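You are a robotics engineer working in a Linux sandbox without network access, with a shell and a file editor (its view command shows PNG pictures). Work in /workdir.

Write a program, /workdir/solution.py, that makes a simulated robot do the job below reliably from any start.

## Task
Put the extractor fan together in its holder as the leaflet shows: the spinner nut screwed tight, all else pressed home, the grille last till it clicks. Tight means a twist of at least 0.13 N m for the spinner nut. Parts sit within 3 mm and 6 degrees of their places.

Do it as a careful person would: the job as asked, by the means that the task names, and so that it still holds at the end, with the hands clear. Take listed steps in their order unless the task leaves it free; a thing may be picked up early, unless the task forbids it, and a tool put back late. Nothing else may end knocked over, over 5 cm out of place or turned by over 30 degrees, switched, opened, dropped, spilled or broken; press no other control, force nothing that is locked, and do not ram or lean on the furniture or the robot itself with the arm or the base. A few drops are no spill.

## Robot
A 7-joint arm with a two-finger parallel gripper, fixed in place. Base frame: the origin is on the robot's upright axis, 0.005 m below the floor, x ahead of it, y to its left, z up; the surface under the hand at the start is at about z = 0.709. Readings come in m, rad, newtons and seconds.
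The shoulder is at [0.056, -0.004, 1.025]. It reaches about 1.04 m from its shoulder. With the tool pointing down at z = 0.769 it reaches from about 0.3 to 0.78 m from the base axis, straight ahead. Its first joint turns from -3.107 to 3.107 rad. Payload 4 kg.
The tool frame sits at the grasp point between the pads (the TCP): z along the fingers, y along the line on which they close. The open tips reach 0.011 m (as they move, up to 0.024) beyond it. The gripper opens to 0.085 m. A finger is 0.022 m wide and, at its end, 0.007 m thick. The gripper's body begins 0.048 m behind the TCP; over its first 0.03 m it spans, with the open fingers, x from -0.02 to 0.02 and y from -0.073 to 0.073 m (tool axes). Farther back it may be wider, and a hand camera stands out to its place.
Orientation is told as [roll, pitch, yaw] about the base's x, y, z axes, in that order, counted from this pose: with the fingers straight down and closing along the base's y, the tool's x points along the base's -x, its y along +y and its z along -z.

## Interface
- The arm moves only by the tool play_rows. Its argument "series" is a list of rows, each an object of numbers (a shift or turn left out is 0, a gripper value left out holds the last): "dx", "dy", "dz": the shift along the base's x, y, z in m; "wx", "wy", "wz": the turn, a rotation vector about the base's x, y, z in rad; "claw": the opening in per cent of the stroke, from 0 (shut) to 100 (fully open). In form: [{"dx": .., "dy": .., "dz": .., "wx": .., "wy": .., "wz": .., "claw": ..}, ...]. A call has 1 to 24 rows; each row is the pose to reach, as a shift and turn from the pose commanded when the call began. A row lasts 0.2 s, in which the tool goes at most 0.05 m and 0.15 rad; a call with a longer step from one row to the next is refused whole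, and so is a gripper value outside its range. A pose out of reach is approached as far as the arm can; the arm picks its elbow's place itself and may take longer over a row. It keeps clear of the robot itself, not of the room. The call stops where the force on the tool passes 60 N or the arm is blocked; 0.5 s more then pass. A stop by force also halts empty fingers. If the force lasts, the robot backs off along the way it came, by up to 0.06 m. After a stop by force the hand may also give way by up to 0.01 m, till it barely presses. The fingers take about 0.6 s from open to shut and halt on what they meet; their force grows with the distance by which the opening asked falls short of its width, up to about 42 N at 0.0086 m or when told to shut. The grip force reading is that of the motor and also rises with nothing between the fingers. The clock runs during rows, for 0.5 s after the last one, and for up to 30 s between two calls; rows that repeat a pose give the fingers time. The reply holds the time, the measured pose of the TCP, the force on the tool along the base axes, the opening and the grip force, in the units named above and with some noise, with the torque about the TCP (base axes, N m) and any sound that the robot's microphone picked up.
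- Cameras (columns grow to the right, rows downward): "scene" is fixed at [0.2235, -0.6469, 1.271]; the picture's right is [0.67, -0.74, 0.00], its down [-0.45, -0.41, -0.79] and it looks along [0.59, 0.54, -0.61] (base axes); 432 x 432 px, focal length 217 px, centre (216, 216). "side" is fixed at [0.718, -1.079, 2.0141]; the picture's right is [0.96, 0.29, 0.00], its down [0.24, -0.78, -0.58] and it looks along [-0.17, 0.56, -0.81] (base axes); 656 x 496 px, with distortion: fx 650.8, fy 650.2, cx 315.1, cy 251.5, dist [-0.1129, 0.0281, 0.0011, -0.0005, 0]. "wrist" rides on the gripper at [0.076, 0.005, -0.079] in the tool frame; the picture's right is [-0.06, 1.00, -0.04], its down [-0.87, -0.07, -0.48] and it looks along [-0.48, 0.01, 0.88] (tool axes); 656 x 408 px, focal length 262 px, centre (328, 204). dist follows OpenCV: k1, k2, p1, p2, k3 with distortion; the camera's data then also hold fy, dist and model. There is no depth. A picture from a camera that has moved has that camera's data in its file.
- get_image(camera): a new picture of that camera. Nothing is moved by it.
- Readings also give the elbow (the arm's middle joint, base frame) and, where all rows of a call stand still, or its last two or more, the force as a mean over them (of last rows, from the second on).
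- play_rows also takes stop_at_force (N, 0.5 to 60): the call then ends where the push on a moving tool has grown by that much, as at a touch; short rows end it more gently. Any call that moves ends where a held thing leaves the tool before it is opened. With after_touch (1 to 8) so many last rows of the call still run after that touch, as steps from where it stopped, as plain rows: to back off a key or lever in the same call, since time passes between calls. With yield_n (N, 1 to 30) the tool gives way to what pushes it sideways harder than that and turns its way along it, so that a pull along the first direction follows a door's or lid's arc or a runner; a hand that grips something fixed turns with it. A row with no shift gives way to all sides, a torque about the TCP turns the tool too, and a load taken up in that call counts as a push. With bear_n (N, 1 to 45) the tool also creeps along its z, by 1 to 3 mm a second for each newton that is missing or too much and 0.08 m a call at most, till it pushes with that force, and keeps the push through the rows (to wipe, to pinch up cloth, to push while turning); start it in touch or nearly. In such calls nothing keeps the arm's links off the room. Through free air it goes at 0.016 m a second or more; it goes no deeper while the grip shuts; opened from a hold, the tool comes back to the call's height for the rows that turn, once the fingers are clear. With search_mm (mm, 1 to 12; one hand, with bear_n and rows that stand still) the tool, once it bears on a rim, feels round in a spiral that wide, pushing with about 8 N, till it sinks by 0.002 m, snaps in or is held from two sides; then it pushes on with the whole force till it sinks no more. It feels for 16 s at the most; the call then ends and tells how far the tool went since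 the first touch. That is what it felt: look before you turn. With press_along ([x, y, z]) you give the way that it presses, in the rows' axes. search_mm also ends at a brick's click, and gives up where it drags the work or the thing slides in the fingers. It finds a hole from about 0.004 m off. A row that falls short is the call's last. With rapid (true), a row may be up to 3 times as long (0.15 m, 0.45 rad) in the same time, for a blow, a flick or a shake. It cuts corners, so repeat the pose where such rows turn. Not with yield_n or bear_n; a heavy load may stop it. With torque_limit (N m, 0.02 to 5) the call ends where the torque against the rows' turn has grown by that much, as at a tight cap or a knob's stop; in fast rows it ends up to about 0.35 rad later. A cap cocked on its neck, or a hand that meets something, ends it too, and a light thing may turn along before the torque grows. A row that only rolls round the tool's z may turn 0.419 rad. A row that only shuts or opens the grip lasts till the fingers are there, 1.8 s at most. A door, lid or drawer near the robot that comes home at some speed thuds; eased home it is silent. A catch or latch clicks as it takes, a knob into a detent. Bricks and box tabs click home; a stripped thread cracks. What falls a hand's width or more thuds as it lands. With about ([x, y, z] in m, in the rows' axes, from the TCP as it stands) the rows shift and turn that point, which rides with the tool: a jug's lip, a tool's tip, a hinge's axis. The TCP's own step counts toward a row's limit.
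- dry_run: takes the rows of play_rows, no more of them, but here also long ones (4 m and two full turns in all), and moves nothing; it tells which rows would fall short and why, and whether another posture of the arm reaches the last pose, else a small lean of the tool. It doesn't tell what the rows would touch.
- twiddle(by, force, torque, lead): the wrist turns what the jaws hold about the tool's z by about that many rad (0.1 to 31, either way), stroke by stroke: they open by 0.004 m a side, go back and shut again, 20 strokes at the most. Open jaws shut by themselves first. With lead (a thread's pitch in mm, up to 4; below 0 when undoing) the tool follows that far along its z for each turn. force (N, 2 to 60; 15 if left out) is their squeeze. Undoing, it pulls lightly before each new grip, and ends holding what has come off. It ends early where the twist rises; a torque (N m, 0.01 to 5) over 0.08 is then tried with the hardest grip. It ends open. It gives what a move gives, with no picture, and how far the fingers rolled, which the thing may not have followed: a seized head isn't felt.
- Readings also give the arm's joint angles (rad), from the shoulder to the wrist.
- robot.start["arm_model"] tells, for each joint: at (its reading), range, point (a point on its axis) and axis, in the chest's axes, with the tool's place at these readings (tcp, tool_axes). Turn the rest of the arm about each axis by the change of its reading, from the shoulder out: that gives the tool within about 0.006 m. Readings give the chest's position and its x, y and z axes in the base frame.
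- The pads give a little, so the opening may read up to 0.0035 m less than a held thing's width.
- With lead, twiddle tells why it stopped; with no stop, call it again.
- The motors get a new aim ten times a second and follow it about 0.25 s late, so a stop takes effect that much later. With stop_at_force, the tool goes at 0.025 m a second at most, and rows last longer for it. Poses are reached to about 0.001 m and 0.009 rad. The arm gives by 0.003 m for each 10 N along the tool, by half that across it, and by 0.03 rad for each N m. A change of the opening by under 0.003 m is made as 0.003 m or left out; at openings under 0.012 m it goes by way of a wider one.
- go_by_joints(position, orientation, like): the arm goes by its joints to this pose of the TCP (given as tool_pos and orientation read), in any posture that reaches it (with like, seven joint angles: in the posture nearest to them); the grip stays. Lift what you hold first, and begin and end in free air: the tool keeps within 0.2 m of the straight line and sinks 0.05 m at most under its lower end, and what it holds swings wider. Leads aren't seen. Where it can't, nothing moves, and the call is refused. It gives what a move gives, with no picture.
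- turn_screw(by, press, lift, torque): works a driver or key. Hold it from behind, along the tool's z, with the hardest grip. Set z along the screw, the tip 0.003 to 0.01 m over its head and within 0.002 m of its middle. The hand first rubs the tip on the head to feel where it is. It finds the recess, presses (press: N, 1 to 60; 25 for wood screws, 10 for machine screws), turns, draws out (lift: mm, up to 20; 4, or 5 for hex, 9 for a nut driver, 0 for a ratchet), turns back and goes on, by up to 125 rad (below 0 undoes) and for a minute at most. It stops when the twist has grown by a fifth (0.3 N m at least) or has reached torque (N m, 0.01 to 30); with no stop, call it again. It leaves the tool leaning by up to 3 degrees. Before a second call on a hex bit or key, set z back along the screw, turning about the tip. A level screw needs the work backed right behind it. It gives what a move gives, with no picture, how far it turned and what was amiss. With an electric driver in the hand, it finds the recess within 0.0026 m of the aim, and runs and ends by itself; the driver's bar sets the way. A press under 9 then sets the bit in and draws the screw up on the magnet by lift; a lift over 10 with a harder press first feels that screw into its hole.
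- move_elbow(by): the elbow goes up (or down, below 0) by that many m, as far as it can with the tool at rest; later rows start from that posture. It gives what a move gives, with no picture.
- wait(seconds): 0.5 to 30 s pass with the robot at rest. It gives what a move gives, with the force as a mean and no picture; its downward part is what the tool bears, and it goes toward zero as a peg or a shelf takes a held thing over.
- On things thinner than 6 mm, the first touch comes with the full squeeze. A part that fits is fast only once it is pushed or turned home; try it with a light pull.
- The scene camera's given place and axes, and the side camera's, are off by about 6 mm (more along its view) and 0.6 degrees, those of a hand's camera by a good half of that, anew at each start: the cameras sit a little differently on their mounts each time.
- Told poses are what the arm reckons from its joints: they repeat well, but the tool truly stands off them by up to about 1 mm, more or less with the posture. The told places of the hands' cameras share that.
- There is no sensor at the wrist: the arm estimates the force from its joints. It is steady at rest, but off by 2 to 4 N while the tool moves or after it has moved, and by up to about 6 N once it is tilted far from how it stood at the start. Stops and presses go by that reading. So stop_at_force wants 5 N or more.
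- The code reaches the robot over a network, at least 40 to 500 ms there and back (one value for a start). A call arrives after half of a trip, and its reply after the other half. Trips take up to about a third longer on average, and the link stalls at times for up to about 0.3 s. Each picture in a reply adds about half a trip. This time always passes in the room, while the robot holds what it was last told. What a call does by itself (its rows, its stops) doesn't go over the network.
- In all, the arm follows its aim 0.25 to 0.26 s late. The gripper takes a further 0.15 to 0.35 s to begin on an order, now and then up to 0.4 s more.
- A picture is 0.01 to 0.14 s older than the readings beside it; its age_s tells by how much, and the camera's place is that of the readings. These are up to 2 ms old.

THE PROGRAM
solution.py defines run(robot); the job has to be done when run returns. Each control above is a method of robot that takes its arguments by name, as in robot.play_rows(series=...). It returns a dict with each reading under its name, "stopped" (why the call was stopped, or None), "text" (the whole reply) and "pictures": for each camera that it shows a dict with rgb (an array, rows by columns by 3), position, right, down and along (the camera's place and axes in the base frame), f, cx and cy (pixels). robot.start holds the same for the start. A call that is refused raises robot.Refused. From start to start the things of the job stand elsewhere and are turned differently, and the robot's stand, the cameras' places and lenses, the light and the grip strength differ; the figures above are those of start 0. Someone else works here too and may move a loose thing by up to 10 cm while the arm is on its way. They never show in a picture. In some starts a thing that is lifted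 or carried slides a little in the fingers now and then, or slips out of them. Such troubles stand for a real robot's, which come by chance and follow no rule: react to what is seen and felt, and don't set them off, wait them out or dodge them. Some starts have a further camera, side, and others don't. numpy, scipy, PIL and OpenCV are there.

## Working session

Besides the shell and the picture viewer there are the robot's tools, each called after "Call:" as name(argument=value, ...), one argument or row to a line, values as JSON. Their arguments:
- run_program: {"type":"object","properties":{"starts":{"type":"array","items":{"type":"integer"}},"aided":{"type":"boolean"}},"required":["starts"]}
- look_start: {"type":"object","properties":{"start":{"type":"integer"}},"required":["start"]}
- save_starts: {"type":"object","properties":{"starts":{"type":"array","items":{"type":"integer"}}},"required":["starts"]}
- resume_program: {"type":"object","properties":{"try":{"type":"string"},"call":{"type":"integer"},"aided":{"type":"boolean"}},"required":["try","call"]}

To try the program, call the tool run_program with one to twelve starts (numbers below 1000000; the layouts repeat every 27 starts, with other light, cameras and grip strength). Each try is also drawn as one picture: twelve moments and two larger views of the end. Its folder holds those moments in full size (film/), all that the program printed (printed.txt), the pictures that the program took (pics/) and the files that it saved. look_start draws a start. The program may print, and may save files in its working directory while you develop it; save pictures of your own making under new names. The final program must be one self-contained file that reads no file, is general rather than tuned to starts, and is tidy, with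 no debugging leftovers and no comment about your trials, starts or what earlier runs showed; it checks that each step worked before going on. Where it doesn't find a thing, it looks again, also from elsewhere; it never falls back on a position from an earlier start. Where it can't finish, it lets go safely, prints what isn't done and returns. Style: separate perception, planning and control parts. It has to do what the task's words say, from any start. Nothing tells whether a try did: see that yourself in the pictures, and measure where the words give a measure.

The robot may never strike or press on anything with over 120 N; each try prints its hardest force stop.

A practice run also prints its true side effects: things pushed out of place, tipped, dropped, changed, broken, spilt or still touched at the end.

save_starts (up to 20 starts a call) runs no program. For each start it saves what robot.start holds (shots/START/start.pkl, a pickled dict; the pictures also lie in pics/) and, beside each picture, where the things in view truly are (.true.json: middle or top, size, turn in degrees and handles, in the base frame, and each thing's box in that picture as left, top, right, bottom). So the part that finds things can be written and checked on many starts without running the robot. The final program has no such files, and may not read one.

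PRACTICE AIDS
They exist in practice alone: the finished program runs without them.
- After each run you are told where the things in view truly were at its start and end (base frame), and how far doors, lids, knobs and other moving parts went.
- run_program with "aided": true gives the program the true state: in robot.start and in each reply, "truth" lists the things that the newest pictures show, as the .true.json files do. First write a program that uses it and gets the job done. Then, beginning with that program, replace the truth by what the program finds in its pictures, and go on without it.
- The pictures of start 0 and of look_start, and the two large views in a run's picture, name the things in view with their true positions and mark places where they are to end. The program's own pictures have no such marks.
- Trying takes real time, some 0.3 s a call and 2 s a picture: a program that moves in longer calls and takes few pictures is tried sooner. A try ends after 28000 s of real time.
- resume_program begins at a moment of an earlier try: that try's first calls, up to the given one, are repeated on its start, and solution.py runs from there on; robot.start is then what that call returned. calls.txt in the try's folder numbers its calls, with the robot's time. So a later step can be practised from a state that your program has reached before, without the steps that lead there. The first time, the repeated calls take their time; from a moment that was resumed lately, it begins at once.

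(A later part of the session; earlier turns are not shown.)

```bash
cd /workdir; python3 -c "
import pickle
s=pickle.load(open('shots/0/start.pkl','rb'))
for k,v in s.items():
    if k=='pictures':
        for c,p in v.items(): print(c,{a:(b.shape if a=='rgb' else b) for a,b in p.items()})
    else: print(k,repr(v))
"
python3 - <<'E'
import json,glob
for s in list(range(30))+[54,55]:
    T={}
    for f in glob.glob(f'shots/{s}/pics/*.true.json'):
        for t in json.load(open(f))['things']: T[t['name']]=t
    print('start',s)
    for n in sorted(T):
        t=T[n]; print('  ',n.ljust(16),t['centre'],t['size'],t['yaw'],t['tilt'],t['foot_top_z'],{k:v for k,v in t.items() if k not in('name','centre','size','yaw','tilt','foot_top_z','box')} or '')
E
```

```text
stopped None
text 'time: 0.0\ntool_pos: [0.4597, 0.0047, 1.067]\norientation: [0.0, 0.0, -0.002]\nforce: [0.0, 0.0, 0.0]\nwrist_torque: [0.0, 0.0, 0.0]\nfinger_gap: 0.0853\ngripper_force: 0.1\njoint angles: [-0.838, 0.726, -1.646, 1.515, 0.728, 1.662, 2.388]\nelbow: [0.2349, -0.2121, 1.3431]\nchest position: [-0.0, -0.0, 1.0247]\nchest axes: [[1.0, -0.0004, 0.0], [0.0004, 1.0, 0.0], [0.0, 0.0, 1.0]]'
time 0.0
tool_pos [0.4597, 0.0047, 1.067]
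orientation [0.0, 0.0, -0.002]
force [0.0, 0.0, 0.0]
wrist_torque [0.0, 0.0, 0.0]
finger_gap 0.0853
gripper_force 0.1
joint angles [-0.838, 0.726, -1.646, 1.515, 0.728, 1.662, 2.388]
elbow [0.2349, -0.2121, 1.3431]
chest position [-0.0, -0.0, 1.0247]
chest axes [[1.0, -0.0004, 0.0], [0.0004, 1.0, 0.0], [0.0, 0.0, 1.0]]
scene {'position': array([ 0.2235, -0.6469,  1.271 ]), 'right': array([ 0.674 , -0.7387,  0.    ]), 'down': array([-0.4488, -0.4095, -0.7943]), 'along': array([ 0.5868,  0.5354, -0.6075]), 'f': 216.9, 'cx': 216.0, 'cy': 216.0, 'age_s': 0.07, 'rgb': (432, 432, 3)}
wrist {'position': array([0.3834, 0.0092, 1.1456]), 'right': array([0.0609, 0.9974, 0.0389]), 'down': array([ 0.8743, -0.0721,  0.4799]), 'along': array([ 0.4815,  0.0048, -0.8765]), 'f': 261.7, 'cx': 328.0, 'cy': 204.0, 'age_s': 0.045, 'rgb': (408, 656, 3)}
side {'position': array([ 0.718 , -1.079 ,  2.0141]), 'right': array([0.9568, 0.2907, 0.    ]), 'down': array([ 0.2364, -0.7781, -0.582 ]), 'along': array([-0.1692,  0.5568, -0.8132]), 'f': 650.8, 'cx': 315.1, 'cy': 251.5, 'fy': 650.2, 'dist': array([-0.1129,  0.0281,  0.0011, -0.0005,  0.    ]), 'model': 'radial', 'age_s': 0.061, 'rgb': (496, 656, 3)}
arm_model {'at': [-0.83741, 0.72676, -1.64567, 1.51477, 0.72815, 1.66243, 2.38831], 'range': [[-3.05433, 3.05433], [-2.19911, 2.19911], [-3.05433, 3.05433], [0.03491, 2.53073], [-3.05433, 3.05433], [-2.04204, 2.04204], [-3.05433, 3.05433]], 'point': [[0.06, 0.0, -0.1284], [0.056, -0.0036, 0.0], [0.1448, -0.1117, 0.1572], [0.2349, -0.2124, 0.3187], [0.3829, -0.0674, 0.3419], [0.4598, 0.0048, 0.3516], [0.4597, 0.0049, 0.1842]], 'axis': [[0.0, 0.0, 1.0], [0.7429, 0.6694, 0.0], [-0.4448, 0.4937, -0.7473], [-0.5544, 0.5036, 0.6626], [-0.7272, -0.6803, -0.0914], [-0.6832, 0.7303, -0.0002], [-0.0001, 0.0001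, 1.0]], 'slides': [False, False, False, False, False, False, False], 'tcp': [0.4597, 0.0049, 0.0421], 'tool_axes': [[-1.0, 0.0012, -0.0001], [0.0012, 1.0, -0.0001], [0.0001, -0.0001, -1.0]]}
start 0
   capacitor        [0.461, -0.498, 0.719] [0.035, 0.016, 0.021] -134.0 0 [0.709, 0.729] 
   fan housing      [0.61, -0.159, 0.744] [0.181, 0.181, 0.068] -91.0 0 [0.709, 0.778] 
   fan motor        [0.698, -0.528, 0.729] [0.041, 0.041, 0.066] 109.0 90 [0.709, 0.749] 
   front grille     [0.619, 0.088, 0.729] [0.179, 0.179, 0.042] -105.0 0 [0.709, 0.75] 
   humidity sensor  [0.709, -0.289, 0.719] [0.016, 0.016, 0.021] 48.0 0 [0.709, 0.729] 
   impeller         [0.61, -0.407, 0.72] [0.088, 0.084, 0.024] 36.0 0 [0.709, 0.732] 
   spinner nut      [0.443, 0.103, 0.717] [0.026, 0.026, 0.017] -90.0 0 [0.709, 0.726] 
   terminal block   [0.437, -0.283, 0.718] [0.016, 0.041, 0.019] -76.0 0 [0.709, 0.728] 
   timer module     [0.586, 0.259, 0.717] [0.016, 0.055, 0.021] -58.0 90 [0.709, 0.725] 
start 1
   capacitor        [0.34, -0.246, 0.812] [0.034, 0.016, 0.024] -87.0 0 [0.8, 0.825] 
   fan motor        [0.208, -0.545, 0.82] [0.04, 0.04, 0.078] -8.0 90 [0.8, 0.84] 
   front grille     [0.538, -0.095, 0.825] [0.175, 0.175, 0.049] -32.0 0 [0.8, 0.849] 
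   humidity sensor  [0.271, -0.282, 0.812] [0.016, 0.016, 0.024] -43.0 0 [0.8, 0.825] 
   impeller         [0.303, -0.468, 0.814] [0.086, 0.082, 0.028] -134.0 0 [0.8, 0.828] 
   spinner nut      [0.641, -0.21, 0.81] [0.026, 0.026, 0.02] -140.0 0 [0.8, 0.82] 
   terminal block   [0.077, -0.592, 0.808] [0.016, 0.04, 0.022] -43.0 90 [0.8, 0.816] 
   timer module     [0.415, -0.181, 0.808] [0.016, 0.054, 0.024] -107.0 90 [0.8, 0.816] 
start 2
   capacitor        [0.614, -0.283, 0.836] [0.038, 0.018, 0.025] 172.0 0 [0.824, 0.849] 
   fan housing      [0.622, 0.2, 0.866] [0.199, 0.199, 0.083] -93.0 0 [0.825, 0.908] 
   fan motor        [0.457, 0.008, 0.846] [0.045, 0.045, 0.081] -87.0 90 [0.824, 0.868] 
   front grille     [0.592, 0.506, 0.849] [0.196, 0.196, 0.051] -75.0 0 [0.824, 0.875] 
   humidity sensor  [0.421, 0.605, 0.836] [0.018, 0.018, 0.025] -140.0 0 [0.824, 0.849] 
   impeller         [0.427, 0.268, 0.838] [0.096, 0.092, 0.029] -78.0 0 [0.824, 0.853] 
   spinner nut      [0.519, -0.058, 0.834] [0.029, 0.029, 0.021] -69.0 0 [0.824, 0.845] 
   terminal block   [0.709, 0.014, 0.833] [0.018, 0.045, 0.023] 83.0 90 [0.824, 0.842] 
   timer module     [0.433, 0.422, 0.833] [0.018, 0.06, 0.025] -48.0 90 [0.824, 0.842] 
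start 3
   capacitor        [0.612, -0.153, 0.765] [0.036, 0.017, 0.024] -81.0 0 [0.753, 0.777] 
   fan housing      [0.318, -0.462, 0.793] [0.188, 0.188, 0.078] -136.0 0 [0.754, 0.832] 
   fan motor        [0.087, -0.513, 0.774] [0.042, 0.042, 0.076] 101.0 90 [0.753, 0.795] 
   front grille     [0.498, -0.263, 0.777] [0.185, 0.185, 0.048] 43.0 0 [0.753, 0.801] 
   humidity sensor  [0.275, -0.194, 0.765] [0.017, 0.017, 0.024] 37.0 0 [0.753, 0.777] 
   impeller         [0.219, -0.32, 0.767] [0.091, 0.087, 0.027] -21.0 0 [0.753, 0.78] 
   spinner nut      [0.245, -0.652, 0.763] [0.027, 0.027, 0.02] 36.0 0 [0.753, 0.773] 
   terminal block   [0.145, -0.394, 0.762] [0.017, 0.042, 0.022] -51.0 90 [0.753, 0.77] 
   timer module     [0.07, -0.611, 0.762] [0.017, 0.057, 0.024] -159.0 90 [0.753, 0.77] 
start 4
   capacitor        [0.481, -0.319, 0.678] [0.037, 0.017, 0.023] -152.0 0 [0.667, 0.69] 
   fan housing      [0.618, -0.192, 0.705] [0.194, 0.194, 0.075] -97.0 0 [0.668, 0.743] 
   fan motor        [0.479, -0.55, 0.689] [0.044, 0.044, 0.073] -129.0 90 [0.667, 0.71] 
   front grille     [0.594, 0.094, 0.69] [0.192, 0.192, 0.046] -172.0 0 [0.667, 0.713] 
   humidity sensor  [0.477, 0.217, 0.678] [0.017, 0.017, 0.023] -18.0 0 [0.667, 0.69] 
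   impeller         [0.467, -0.4, 0.68] [0.094, 0.09, 0.026] 157.0 0 [0.667, 0.693] 
   leaflet          [0.902, -0.119, 0.799] [0.457, 0.204, 0.265] -106.0 0 [0.667, 0.932] 
   spinner nut      [0.553, -0.426, 0.676] [0.028, 0.028, 0.019] -119.0 0 [0.667, 0.686] 
   terminal block   [0.358, -0.472, 0.675] [0.017, 0.044, 0.021] -177.0 90 [0.667, 0.684] 
   timer module     [0.461, -0.091, 0.675] [0.017, 0.059, 0.023] -1.0 90 [0.667, 0.684] 
start 5
   capacitor        [0.413, 0.369, 0.913] [0.037, 0.017, 0.025] -50.0 0 [0.901, 0.925] 
   fan housing      [0.522, -0.037, 0.942] [0.191, 0.191, 0.081] -92.0 0 [0.902, 0.983] 
   fan motor        [0.532, -0.249, 0.922] [0.043, 0.043, 0.079] -106.0 90 [0.901, 0.944] 
   front grille     [0.598, 0.277, 0.925] [0.189, 0.189, 0.05] 76.0 0 [0.901, 0.95] 
   impeller         [0.476, -0.38, 0.915] [0.092, 0.089, 0.028] -31.0 0 [0.901, 0.929] 
   spinner nut      [0.446, 0.324, 0.911] [0.028, 0.028, 0.021] 175.0 0 [0.901, 0.921] 
   terminal block   [0.45, -0.173, 0.909] [0.017, 0.043, 0.023] -163.0 90 [0.901, 0.918] 
   timer module     [0.332, -0.151, 0.909] [0.017, 0.058, 0.025] 30.0 90 [0.901, 0.918] 
start 6
   capacitor        [0.528, -0.011, 0.663] [0.031, 0.015, 0.021] 52.0 0 [0.653, 0.673] 
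   fan housing      [0.715, -0.207, 0.687] [0.162, 0.162, 0.068] -96.0 0 [0.653, 0.721] 
   fan motor        [0.522, -0.104, 0.671] [0.036, 0.036, 0.066] -121.0 90 [0.653, 0.689] 
   front grille     [0.746, 0.05, 0.673] [0.16, 0.16, 0.042] 127.0 0 [0.653, 0.694] 
   humidity sensor  [0.605, 0.146, 0.663] [0.015, 0.015, 0.021] -146.0 0 [0.653, 0.673] 
   impeller         [0.687, -0.553, 0.664] [0.078, 0.075, 0.023] -156.0 0 [0.653, 0.676] 
   spinner nut      [0.564, -0.491, 0.661] [0.024, 0.024, 0.017] 6.0 0 [0.653, 0.67] 
   terminal block   [0.52, -0.564, 0.66] [0.015, 0.036, 0.019] 31.0 90 [0.653, 0.667] 
   timer module     [0.802, -0.325, 0.66] [0.015, 0.049, 0.021] 113.0 90 [0.653, 0.667] 
start 7
   capacitor        [0.24, 0.43, 0.707] [0.031, 0.015, 0.022] 103.0 0 [0.697, 0.718] 
   fan housing      [0.452, 0.371, 0.733] [0.165, 0.165, 0.07] -43.0 0 [0.698, 0.768] 
   fan motor        [0.427, 0.235, 0.715] [0.037, 0.037, 0.068] -41.0 90 [0.697, 0.734] 
   front grille     [0.364, 0.57, 0.718] [0.163, 0.163, 0.043] 113.0 0 [0.697, 0.74] 
   humidity sensor  [0.276, 0.307, 0.707] [0.015, 0.015, 0.022] -141.0 0 [0.697, 0.718] 
   impeller         [0.584, 0.216, 0.709] [0.08, 0.076, 0.024] 76.0 0 [0.697, 0.721] 
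   leaflet          [0.697, 0.484, 0.814] [0.362, 0.179, 0.235] -39.0 0 [0.697, 0.931] 
   spinner nut      [0.478, 0.142, 0.705] [0.024, 0.024, 0.018] 122.0 0 [0.697, 0.714] 
   terminal block   [0.642, 0.125, 0.704] [0.015, 0.037, 0.02] -63.0 90 [0.697, 0.711] 
   timer module     [0.143, 0.52, 0.704] [0.015, 0.05, 0.022] 75.0 90 [0.697, 0.711] 
start 8
   capacitor        [0.606, -0.206, 0.672] [0.031, 0.015, 0.02] 135.0 0 [0.661, 0.682] 
   fan housing      [0.666, -0.086, 0.696] [0.162, 0.162, 0.067] -91.0 0 [0.662, 0.729] 
   fan motor        [0.548, -0.22, 0.68] [0.036, 0.036, 0.065] 99.0 90 [0.661, 0.698] 
   front grille     [0.64, 0.248, 0.682] [0.16, 0.16, 0.041] -44.0 0 [0.661, 0.702] 
   humidity sensor  [0.509, 0.155, 0.672] [0.015, 0.015, 0.02] -170.0 0 [0.661, 0.682] 
   impeller         [0.686, -0.369, 0.673] [0.078, 0.075, 0.023] -170.0 0 [0.661, 0.685] 
   spinner nut      [0.598, 0.393, 0.67] [0.024, 0.024, 0.017] 74.0 0 [0.661, 0.678] 
   terminal block   [0.532, -0.358, 0.669] [0.015, 0.036, 0.019] -59.0 90 [0.661, 0.676] 
   timer module     [0.599, -0.365, 0.669] [0.015, 0.049, 0.02] -23.0 90 [0.661, 0.676] 
start 9
   capacitor        [0.376, -0.141, 0.742] [0.038, 0.018, 0.022] 145.0 0 [0.731, 0.753] 
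   fan housing      [0.557, -0.174, 0.768] [0.199, 0.199, 0.072] -94.0 0 [0.732, 0.804] 
   fan motor        [0.352, -0.309, 0.753] [0.045, 0.045, 0.07] 145.0 90 [0.731, 0.775] 
   front grille     [0.578, 0.101, 0.753] [0.196, 0.196, 0.044] -102.0 0 [0.731, 0.775] 
   humidity sensor  [0.484, -0.422, 0.742] [0.018, 0.018, 0.022] 13.0 0 [0.731, 0.753] 
   impeller         [0.572, -0.416, 0.743] [0.096, 0.092, 0.025] -115.0 0 [0.731, 0.756] 
   spinner nut      [0.371, 0.144, 0.74] [0.029, 0.029, 0.018] 166.0 0 [0.731, 0.749] 
   terminal block   [0.36, -0.4, 0.741] [0.018, 0.045, 0.02] 64.0 0 [0.731, 0.751] 
   timer module     [0.41, 0.114, 0.74] [0.018, 0.06, 0.022] 172.0 90 [0.731, 0.749] 
start 10
   capacitor        [0.52, 0.331, 0.8] [0.037, 0.017, 0.024] 85.0 0 [0.788, 0.812] 
   fan housing      [0.598, 0.178, 0.829] [0.192, 0.192, 0.079] -88.0 0 [0.789, 0.868] 
   fan motor        [0.464, 0.384, 0.81] [0.043, 0.043, 0.077] 133.0 90 [0.788, 0.831] 
   front grille     [0.518, 0.601, 0.812] [0.19, 0.19, 0.048] -125.0 0 [0.788, 0.837] 
   humidity sensor  [0.412, 0.126, 0.8] [0.017, 0.017, 0.024] -51.0 0 [0.788, 0.812] 
   impeller         [0.568, -0.012, 0.802] [0.093, 0.089, 0.027] 10.0 0 [0.788, 0.816] 
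   spinner nut      [0.627, -0.266, 0.798] [0.028, 0.028, 0.02] 117.0 0 [0.788, 0.808] 
   terminal block   [0.404, 0.308, 0.797] [0.017, 0.043, 0.022] -80.0 90 [0.788, 0.806] 
   timer module     [0.719, -0.126, 0.797] [0.017, 0.058, 0.024] 32.0 90 [0.788, 0.806] 
start 11
   capacitor        [0.204, -0.841, 0.668] [0.037, 0.018, 0.021] 31.0 0 [0.658, 0.679] 
   fan housing      [0.446, -0.464, 0.693] [0.196, 0.196, 0.068] -135.0 0 [0.659, 0.727] 
   fan motor        [0.159, -0.49, 0.68] [0.044, 0.044, 0.066] 59.0 90 [0.658, 0.702] 
   front grille     [0.602, -0.21, 0.679] [0.193, 0.193, 0.042] -118.0 0 [0.658, 0.699] 
   humidity sensor  [0.771, -0.095, 0.668] [0.018, 0.018, 0.021] -4.0 0 [0.658, 0.679] 
   impeller         [0.284, -0.313, 0.67] [0.094, 0.091, 0.024] 158.0 0 [0.658, 0.681] 
   spinner nut      [0.631, -0.062, 0.666] [0.029, 0.029, 0.017] -74.0 0 [0.658, 0.675] 
   terminal block   [0.325, -0.544, 0.667] [0.018, 0.044, 0.019] -108.0 0 [0.658, 0.677] 
   timer module     [0.209, -0.636, 0.668] [0.018, 0.059, 0.021] 45.0 0 [0.658, 0.679] 
start 12
   capacitor        [0.473, -0.285, 0.838] [0.038, 0.018, 0.024] -21.0 0 [0.826, 0.85] 
   fan motor        [0.274, -0.548, 0.848] [0.044, 0.044, 0.075] 97.0 90 [0.826, 0.87] 
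   front grille     [0.653, -0.306, 0.85] [0.195, 0.195, 0.048] 60.0 0 [0.826, 0.874] 
   humidity sensor  [0.119, -0.635, 0.838] [0.018, 0.018, 0.024] -24.0 0 [0.826, 0.85] 
   impeller         [0.159, -0.829, 0.84] [0.095, 0.091, 0.027] -104.0 0 [0.826, 0.853] 
   spinner nut      [0.346, -0.393, 0.836] [0.029, 0.029, 0.02] 112.0 0 [0.826, 0.846] 
   terminal block   [0.525, -0.208, 0.835] [0.018, 0.044, 0.022] 159.0 90 [0.826, 0.844] 
   timer module     [0.103, -0.69, 0.835] [0.018, 0.06, 0.024] 66.0 90 [0.826, 0.844] 
start 13
   capacitor        [0.257, -0.552, 0.723] [0.032, 0.015, 0.023] 85.0 0 [0.711, 0.734] 
   fan housing      [0.41, -0.465, 0.749] [0.166, 0.166, 0.074] -135.0 0 [0.712, 0.786] 
   fan motor        [0.052, -0.629, 0.73] [0.037, 0.037, 0.072] 171.0 90 [0.711, 0.749] 
   front grille     [0.555, -0.329, 0.734] [0.164, 0.164, 0.045] 38.0 0 [0.711, 0.757] 
   humidity sensor  [0.435, -0.156, 0.723] [0.015, 0.015, 0.023] 117.0 0 [0.711, 0.734] 
   impeller         [0.199, -0.664, 0.724] [0.08, 0.077, 0.026] 147.0 0 [0.711, 0.737] 
   spinner nut      [0.306, -0.358, 0.721] [0.024, 0.024, 0.019] -78.0 0 [0.711, 0.73] 
   terminal block   [0.513, -0.198, 0.719] [0.015, 0.037, 0.021] -106.0 90 [0.711, 0.726] 
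   timer module     [0.327, -0.608, 0.719] [0.015, 0.05, 0.023] 20.0 90 [0.711, 0.726] 
start 14
   capacitor        [0.374, 0.138, 0.774] [0.039, 0.018, 0.022] -43.0 0 [0.763, 0.786] 
   fan housing      [0.547, -0.173, 0.801] [0.203, 0.203, 0.073] -95.0 0 [0.764, 0.837] 
   fan motor        [0.525, -0.37, 0.786] [0.046, 0.046, 0.071] -179.0 90 [0.763, 0.809] 
   front grille     [0.559, 0.08, 0.786] [0.201, 0.201, 0.045] 158.0 0 [0.763, 0.808] 
   humidity sensor  [0.497, -0.466, 0.774] [0.018, 0.018, 0.022] -115.0 0 [0.763, 0.786] 
   impeller         [0.381, -0.229, 0.776] [0.098, 0.094, 0.025] 173.0 0 [0.763, 0.788] 
   spinner nut      [0.347, 0.014, 0.773] [0.03, 0.03, 0.018] 59.0 0 [0.763, 0.782] 
   terminal block   [0.443, -0.617, 0.773] [0.018, 0.046, 0.02] 63.0 0 [0.763, 0.784] 
   timer module     [0.576, -0.455, 0.772] [0.018, 0.062, 0.022] 134.0 90 [0.763, 0.782] 
start 15
   capacitor        [0.216, -0.576, 0.737] [0.032, 0.015, 0.025] 8.0 0 [0.724, 0.749] 
   fan housing      [0.325, -0.464, 0.766] [0.165, 0.165, 0.081] -139.0 0 [0.725, 0.807] 
   fan motor        [0.129, -0.592, 0.743] [0.037, 0.037, 0.079] -92.0 90 [0.724, 0.761] 
   front grille     [0.639, -0.37, 0.749] [0.163, 0.163, 0.05] -44.0 0 [0.724, 0.774] 
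   humidity sensor  [0.3, -0.285, 0.737] [0.015, 0.015, 0.025] -172.0 0 [0.724, 0.749] 
   impeller         [0.166, -0.378, 0.738] [0.08, 0.076, 0.028] -160.0 0 [0.724, 0.752] 
   spinner nut      [0.119, -0.746, 0.735] [0.024, 0.024, 0.021] 127.0 0 [0.724, 0.745] 
   terminal block   [0.512, -0.109, 0.732] [0.015, 0.037, 0.023] -83.0 90 [0.724, 0.739] 
   timer module     [0.098, -0.468, 0.732] [0.015, 0.05, 0.025] -120.0 90 [0.724, 0.739] 
start 16
   capacitor        [0.169, -0.551, 0.778] [0.033, 0.016, 0.024] 99.0 0 [0.766, 0.79] 
   fan housing      [0.37, -0.456, 0.806] [0.173, 0.173, 0.078] -130.0 0 [0.767, 0.845] 
   fan motor        [0.118, -0.514, 0.786] [0.039, 0.039, 0.076] -103.0 90 [0.766, 0.805] 
   front grille     [0.498, -0.276, 0.79] [0.171, 0.171, 0.048] 133.0 0 [0.766, 0.814] 
   humidity sensor  [0.265, -0.319, 0.778] [0.016, 0.016, 0.024] -105.0 0 [0.766, 0.79] 
   impeller         [0.088, -0.713, 0.78] [0.084, 0.08, 0.027] -111.0 0 [0.766, 0.793] 
   spinner nut      [0.638, -0.25, 0.776] [0.025, 0.025, 0.02] 131.0 0 [0.766, 0.786] 
   terminal block   [0.306, -0.247, 0.774] [0.016, 0.039, 0.022] -85.0 90 [0.766, 0.782] 
   timer module     [0.256, -0.59, 0.774] [0.016, 0.053, 0.024] -29.0 90 [0.766, 0.782] 
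start 17
   capacitor        [0.711, 0.211, 0.691] [0.03, 0.014, 0.02] -67.0 0 [0.681, 0.701] 
   fan motor        [0.622, -0.488, 0.699] [0.036, 0.036, 0.065] 146.0 90 [0.681, 0.716] 
   front grille     [0.573, 0.1, 0.701] [0.156, 0.156, 0.041] -137.0 0 [0.681, 0.722] 
   humidity sensor  [0.531, 0.231, 0.691] [0.014, 0.014, 0.02] 169.0 0 [0.681, 0.701] 
   impeller         [0.444, -0.221, 0.692] [0.076, 0.073, 0.023] 129.0 0 [0.681, 0.704] 
   spinner nut      [0.554, -0.339, 0.689] [0.023, 0.023, 0.017] 66.0 0 [0.681, 0.698] 
   terminal block   [0.445, -0.482, 0.688] [0.014, 0.036, 0.019] 16.0 90 [0.681, 0.695] 
   timer module     [0.484, -0.389, 0.688] [0.014, 0.048, 0.02] -43.0 90 [0.681, 0.695] 
start 18
   capacitor        [0.114, -0.646, 0.768] [0.035, 0.016, 0.023] -128.0 0 [0.756, 0.779] 
   fan motor        [0.337, -0.616, 0.776] [0.041, 0.041, 0.074] -38.0 90 [0.756, 0.797] 
   front grille     [0.649, -0.289, 0.779] [0.181, 0.181, 0.047] 1.0 0 [0.756, 0.803] 
   humidity sensor  [0.454, -0.254, 0.768] [0.016, 0.016, 0.023] -135.0 0 [0.756, 0.779] 
   impeller         [0.283, -0.463, 0.769] [0.088, 0.084, 0.026] -173.0 0 [0.756, 0.782] 
   spinner nut      [0.194, -0.528, 0.766] [0.027, 0.027, 0.019] 109.0 0 [0.756, 0.775] 
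   terminal block   [0.355, -0.799, 0.764] [0.016, 0.041, 0.021] 20.0 90 [0.756, 0.772] 
   timer module     [0.627, -0.095, 0.764] [0.016, 0.055, 0.023] -48.0 90 [0.756, 0.772] 
start 19
   capacitor        [0.599, 0.047, 0.718] [0.031, 0.014, 0.021] 55.0 0 [0.707, 0.729] 
   fan housing      [0.506, -0.129, 0.743] [0.16, 0.16, 0.069] -96.0 0 [0.708, 0.777] 
   fan motor        [0.343, -0.109, 0.725] [0.036, 0.036, 0.067] 98.0 90 [0.707, 0.743] 
   front grille     [0.463, 0.079, 0.729] [0.159, 0.159, 0.042] -112.0 0 [0.707, 0.75] 
   humidity sensor  [0.428, -0.493, 0.718] [0.014, 0.014, 0.021] -170.0 0 [0.707, 0.729] 
   impeller         [0.385, -0.419, 0.719] [0.077, 0.074, 0.024] -104.0 0 [0.707, 0.731] 
   spinner nut      [0.395, 0.274, 0.716] [0.023, 0.023, 0.018] -101.0 0 [0.707, 0.725] 
   terminal block   [0.302, -0.464, 0.715] [0.014, 0.036, 0.019] -96.0 90 [0.707, 0.722] 
   timer module     [0.428, -0.293, 0.715] [0.014, 0.049, 0.021] 36.0 90 [0.707, 0.722] 
start 20
   capacitor        [0.385, -0.527, 0.751] [0.03, 0.014, 0.023] 62.0 0 [0.74, 0.762] 
   fan housing      [0.518, -0.143, 0.777] [0.156, 0.156, 0.074] -95.0 0 [0.741, 0.814] 
   fan motor        [0.337, -0.263, 0.757] [0.035, 0.035, 0.072] -57.0 90 [0.74, 0.775] 
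   front grille     [0.606, 0.056, 0.762] [0.155, 0.155, 0.045] -32.0 0 [0.74, 0.785] 
   humidity sensor  [0.489, 0.132, 0.751] [0.014, 0.014, 0.023] -15.0 0 [0.74, 0.762] 
   impeller         [0.387, 0.061, 0.752] [0.076, 0.072, 0.026] 3.0 0 [0.74, 0.765] 
   spinner nut      [0.46, -0.293, 0.749] [0.023, 0.023, 0.019] -60.0 0 [0.74, 0.758] 
   terminal block   [0.38, -0.335, 0.747] [0.014, 0.035, 0.021] -6.0 90 [0.74, 0.754] 
   timer module     [0.404, 0.22, 0.747] [0.014, 0.047, 0.023] 68.0 90 [0.74, 0.754] 
start 21
   capacitor        [0.077, -0.728, 0.639] [0.034, 0.016, 0.023] 133.0 0 [0.628, 0.651] 
   fan housing      [0.242, -0.49, 0.666] [0.176, 0.176, 0.074] -137.0 0 [0.629, 0.703] 
   fan motor        [0.099, -0.408, 0.648] [0.039, 0.039, 0.072] -167.0 90 [0.628, 0.667] 
   front grille     [0.392, -0.306, 0.651] [0.174, 0.174, 0.045] -162.0 0 [0.628, 0.673] 
   humidity sensor  [0.504, -0.14, 0.639] [0.016, 0.016, 0.023] 48.0 0 [0.628, 0.651] 
   impeller         [0.086, -0.544, 0.641] [0.085, 0.081, 0.026] 20.0 0 [0.628, 0.654] 
   leaflet          [0.456, -0.597, 0.752] [0.387, 0.201, 0.248] -139.0 0 [0.628, 0.876] 
   spinner nut      [0.162, -0.666, 0.637] [0.026, 0.026, 0.019] 73.0 0 [0.628, 0.647] 
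   terminal block   [0.337, -0.153, 0.636] [0.016, 0.039, 0.021] 8.0 90 [0.628, 0.644] 
   timer module     [0.026, -0.621, 0.636] [0.016, 0.053, 0.023] -154.0 90 [0.628, 0.644] 
start 22
   capacitor        [0.373, -0.666, 0.799] [0.037, 0.018, 0.027] -121.0 0 [0.785, 0.812] 
   fan housing      [0.441, -0.498, 0.83] [0.195, 0.195, 0.088] -136.0 0 [0.786, 0.874] 
   fan motor        [0.281, -0.665, 0.807] [0.044, 0.044, 0.086] -96.0 90 [0.785, 0.829] 
   front grille     [0.509, -0.23, 0.812] [0.193, 0.193, 0.054] 148.0 0 [0.785, 0.839] 
   humidity sensor  [0.14, -0.6, 0.799] [0.018, 0.018, 0.027] 154.0 0 [0.785, 0.812] 
   impeller         [0.213, -0.432, 0.8] [0.094, 0.09, 0.03] -13.0 0 [0.785, 0.816] 
   spinner nut      [0.668, -0.153, 0.796] [0.029, 0.029, 0.022] -132.0 0 [0.785, 0.807] 
   terminal block   [0.649, -0.345, 0.794] [0.018, 0.044, 0.025] -69.0 90 [0.785, 0.803] 
   timer module     [0.367, -0.304, 0.794] [0.018, 0.059, 0.027] -22.0 90 [0.785, 0.803] 
start 23
   capacitor        [0.732, -0.027, 0.818] [0.036, 0.017, 0.026] -113.0 0 [0.805, 0.831] 
   fan motor        [0.015, -0.536, 0.826] [0.042, 0.042, 0.082] -142.0 90 [0.805, 0.847] 
   front grille     [0.545, -0.044, 0.831] [0.184, 0.184, 0.052] 42.0 0 [0.805, 0.856] 
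   humidity sensor  [0.749, -0.162, 0.818] [0.017, 0.017, 0.026] -23.0 0 [0.805, 0.831] 
   impeller         [0.288, -0.213, 0.819] [0.09, 0.086, 0.029] 134.0 0 [0.805, 0.834] 
   spinner nut      [0.325, -0.415, 0.815] [0.027, 0.027, 0.021] -164.0 0 [0.805, 0.826] 
   terminal block   [0.169, -0.427, 0.813] [0.017, 0.042, 0.024] 70.0 90 [0.805, 0.821] 
   timer module     [0.313, -0.504, 0.813] [0.017, 0.057, 0.026] -160.0 90 [0.805, 0.821] 
start 24
   capacitor        [0.205, -0.419, 0.711] [0.033, 0.015, 0.022] 155.0 0 [0.7, 0.722] 
   fan housing      [0.325, -0.539, 0.736] [0.172, 0.172, 0.071] -140.0 0 [0.701, 0.772] 
   fan motor        [0.123, -0.595, 0.719] [0.039, 0.039, 0.069] -20.0 90 [0.7, 0.739] 
   front grille     [0.469, -0.354, 0.722] [0.17, 0.17, 0.043] -92.0 0 [0.7, 0.743] 
   humidity sensor  [0.204, -0.645, 0.711] [0.015, 0.015, 0.022] 166.0 0 [0.7, 0.722] 
   impeller         [0.006, -0.617, 0.712] [0.083, 0.08, 0.025] 123.0 0 [0.7, 0.724] 
   spinner nut      [0.561, -0.193, 0.709] [0.025, 0.025, 0.018] 145.0 0 [0.7, 0.718] 
   terminal block   [0.124, -0.476, 0.708] [0.015, 0.039, 0.02] -62.0 90 [0.7, 0.715] 
   timer module     [0.421, -0.215, 0.708] [0.015, 0.052, 0.022] -75.0 90 [0.7, 0.715] 
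start 25
   capacitor        [0.261, -0.536, 0.642] [0.032, 0.015, 0.02] 125.0 0 [0.632, 0.652] 
   fan housing      [0.41, -0.466, 0.665] [0.167, 0.167, 0.064] -129.0 0 [0.633, 0.697] 
   fan motor        [0.097, -0.751, 0.651] [0.038, 0.038, 0.062] 97.0 90 [0.632, 0.67] 
   front grille     [0.511, -0.206, 0.652] [0.165, 0.165, 0.039] -30.0 0 [0.632, 0.671] 
   humidity sensor  [0.659, -0.275, 0.642] [0.015, 0.015, 0.02] 100.0 0 [0.632, 0.652] 
   impeller         [0.307, -0.353, 0.643] [0.081, 0.077, 0.022] -158.0 0 [0.632, 0.654] 
   spinner nut      [0.383, -0.655, 0.64] [0.024, 0.024, 0.016] -59.0 0 [0.632, 0.648] 
   terminal block   [0.207, -0.593, 0.641] [0.015, 0.038, 0.018] 173.0 0 [0.632, 0.65] 
   timer module     [0.701, -0.104, 0.64] [0.015, 0.051, 0.02] -179.0 90 [0.632, 0.647] 
start 26
   capacitor        [0.526, -0.333, 0.926] [0.038, 0.018, 0.029] 97.0 0 [0.912, 0.941] 
   fan motor        [0.547, -0.473, 0.934] [0.044, 0.044, 0.091] -119.0 90 [0.912, 0.956] 
   front grille     [0.385, 0.104, 0.941] [0.195, 0.195, 0.057] -93.0 0 [0.912, 0.969] 
   humidity sensor  [0.597, 0.143, 0.926] [0.018, 0.018, 0.029] -71.0 0 [0.912, 0.941] 
   impeller         [0.297, -0.147, 0.928] [0.095, 0.091, 0.032] -57.0 0 [0.912, 0.944] 
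   spinner nut      [0.471, -0.264, 0.924] [0.029, 0.029, 0.024] 46.0 0 [0.912, 0.936] 
   terminal block   [0.387, -0.493, 0.921] [0.018, 0.044, 0.026] -22.0 90 [0.912, 0.93] 
   timer module     [0.36, 0.287, 0.921] [0.018, 0.06, 0.029] 157.0 90 [0.912, 0.93] 
start 27
   capacitor        [0.461, -0.497, 0.719] [0.035, 0.016, 0.021] -134.0 0 [0.709, 0.729] 
   fan motor        [0.698, -0.527, 0.729] [0.041, 0.041, 0.066] 109.0 90 [0.709, 0.749] 
   front grille     [0.619, 0.088, 0.729] [0.179, 0.179, 0.042] -105.0 0 [0.709, 0.75] 
   humidity sensor  [0.709, -0.288, 0.719] [0.016, 0.016, 0.021] 48.0 0 [0.709, 0.729] 
   impeller         [0.61, -0.407, 0.72] [0.088, 0.084, 0.024] 36.0 0 [0.709, 0.732] 
   spinner nut      [0.443, 0.103, 0.717] [0.026, 0.026, 0.017] -90.0 0 [0.709, 0.726] 
   terminal block   [0.437, -0.282, 0.718] [0.016, 0.041, 0.019] -76.0 0 [0.709, 0.728] 
   timer module     [0.586, 0.259, 0.717] [0.016, 0.055, 0.021] -57.0 90 [0.709, 0.725] 
start 28
   capacitor        [0.34, -0.246, 0.812] [0.034, 0.016, 0.024] -87.0 0 [0.8, 0.825] 
   fan housing      [0.455, -0.395, 0.841] [0.177, 0.177, 0.08] -128.0 0 [0.801, 0.881] 
   fan motor        [0.208, -0.545, 0.82] [0.04, 0.04, 0.078] -8.0 90 [0.8, 0.84] 
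   front grille     [0.538, -0.095, 0.825] [0.175, 0.175, 0.049] -32.0 0 [0.8, 0.849] 
   humidity sensor  [0.271, -0.282, 0.812] [0.016, 0.016, 0.024] -43.0 0 [0.8, 0.825] 
   impeller         [0.303, -0.468, 0.814] [0.086, 0.082, 0.028] -134.0 0 [0.8, 0.828] 
   spinner nut      [0.641, -0.21, 0.81] [0.026, 0.026, 0.02] -140.0 0 [0.8, 0.82] 
   terminal block   [0.077, -0.592, 0.808] [0.016, 0.04, 0.022] -43.0 90 [0.8, 0.816] 
   timer module     [0.415, -0.181, 0.808] [0.016, 0.054, 0.024] -110.0 90 [0.8, 0.816] 
start 29
   capacitor        [0.614, -0.283, 0.836] [0.038, 0.018, 0.025] 172.0 0 [0.824, 0.849] 
   fan housing      [0.622, 0.199, 0.866] [0.199, 0.199, 0.083] -93.0 0 [0.825, 0.908] 
   fan motor        [0.457, 0.008, 0.846] [0.045, 0.045, 0.081] -87.0 90 [0.824, 0.868] 
   front grille     [0.592, 0.506, 0.849] [0.196, 0.196, 0.051] -75.0 0 [0.824, 0.875] 
   humidity sensor  [0.421, 0.604, 0.836] [0.018, 0.018, 0.025] -140.0 0 [0.824, 0.849] 
   impeller         [0.427, 0.268, 0.838] [0.096, 0.092, 0.029] -78.0 0 [0.824, 0.853] 
   spinner nut      [0.519, -0.058, 0.834] [0.029, 0.029, 0.021] -69.0 0 [0.824, 0.845] 
   terminal block   [0.709, 0.014, 0.833] [0.018, 0.045, 0.023] 85.0 90 [0.824, 0.842] 
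   timer module     [0.434, 0.422, 0.833] [0.018, 0.06, 0.025] -48.0 90 [0.824, 0.842] 
start 54
   capacitor        [0.461, -0.498, 0.719] [0.035, 0.016, 0.021] -134.0 0 [0.709, 0.729] 
   fan housing      [0.61, -0.159, 0.744] [0.181, 0.181, 0.068] -91.0 0 [0.709, 0.778] 
   fan motor        [0.698, -0.528, 0.729] [0.041, 0.041, 0.066] 109.0 90 [0.709, 0.749] 
   front grille     [0.619, 0.088, 0.729] [0.179, 0.179, 0.042] -105.0 0 [0.709, 0.75] 
   humidity sensor  [0.709, -0.289, 0.719] [0.016, 0.016, 0.021] 48.0 0 [0.709, 0.729] 
   impeller         [0.61, -0.407, 0.72] [0.088, 0.084, 0.024] 36.0 0 [0.709, 0.732] 
   leaflet          [0.894, -0.047, 0.848] [0.413, 0.186, 0.279] -81.0 0 [0.709, 0.987] 
   spinner nut      [0.443, 0.103, 0.717] [0.026, 0.026, 0.017] -90.0 0 [0.709, 0.726] 
   terminal block   [0.437, -0.283, 0.718] [0.016, 0.041, 0.019] -76.0 0 [0.709, 0.728] 
   timer module     [0.586, 0.259, 0.717] [0.016, 0.055, 0.021] 130.0 90 [0.709, 0.725] 
start 55
   capacitor        [0.34, -0.246, 0.812] [0.034, 0.016, 0.024] -87.0 0 [0.8, 0.825] 
   fan housing      [0.455, -0.395, 0.841] [0.177, 0.177, 0.08] -128.0 0 [0.801, 0.881] 
   fan motor        [0.208, -0.545, 0.82] [0.04, 0.04, 0.078] -8.0 90 [0.8, 0.84] 
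   front grille     [0.538, -0.095, 0.825] [0.175, 0.175, 0.049] -32.0 0 [0.8, 0.849] 
   humidity sensor  [0.271, -0.282, 0.812] [0.016, 0.016, 0.024] -43.0 0 [0.8, 0.825] 
   impeller         [0.303, -0.468, 0.814] [0.086, 0.082, 0.028] -134.0 0 [0.8, 0.828] 
   spinner nut      [0.641, -0.21, 0.81] [0.026, 0.026, 0.02] -140.0 0 [0.8, 0.82] 
   terminal block   [0.077, -0.592, 0.808] [0.016, 0.04, 0.022] -43.0 90 [0.8, 0.816] 
   timer module     [0.415, -0.181, 0.808] [0.016, 0.054, 0.024] -110.0 90 [0.8, 0.816] 
```

```bash
cd /workdir; mkdir -p tmp dev; cat > dev/mont.py <<'E'
import sys, cv2, numpy as np
def mont(ims, cols, out, scale=1.0):
    h=max(i.shape[0] for i in ims); w=max(i.shape[1] for i in ims)
    rows=(len(ims)+cols-1)//cols
    M=np.zeros((rows*h,cols*w,3),np.uint8)
    for k,i in enumerate(ims):
        if i.ndim==2: i=np.dstack([i]*3)
        M[k//cols*h:k//cols*h+i.shape[0],k%cols*w:k%cols*w+i.shape[1]]=i
    if scale!=1: M=cv2.resize(M,None,fx=scale,fy=scale,interpolation=cv2.INTER_AREA if scale<1 else cv2.INTER_CUBIC)
    cv2.imwrite(out,M)
if __name__=='__main__':
    out,cols,scale=sys.argv[1],int(sys.argv[2]),float(sys.argv[3])
    ims=[]
    for f in sys.argv[4:]:
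        i=cv2.imread(f)
        if i is None: continue
        cv2.putText(i,f[-32:],(3,14),0,0.45,(0,255,255),1); ims.append(i)
    mont(ims,cols,out,scale)
E
python3 dev/mont.py tmp/a.png 3 1 shots/{0,1,2,3,4,5,6,7,8,9,10,11}/pics/000_wrist.png; python3 dev/mont.py tmp/b.png 4 1 shots/{0,1,2,3,4,5,6,7,8,9,10,11}/pics/000_scene.png
```

```text
(no output)
```

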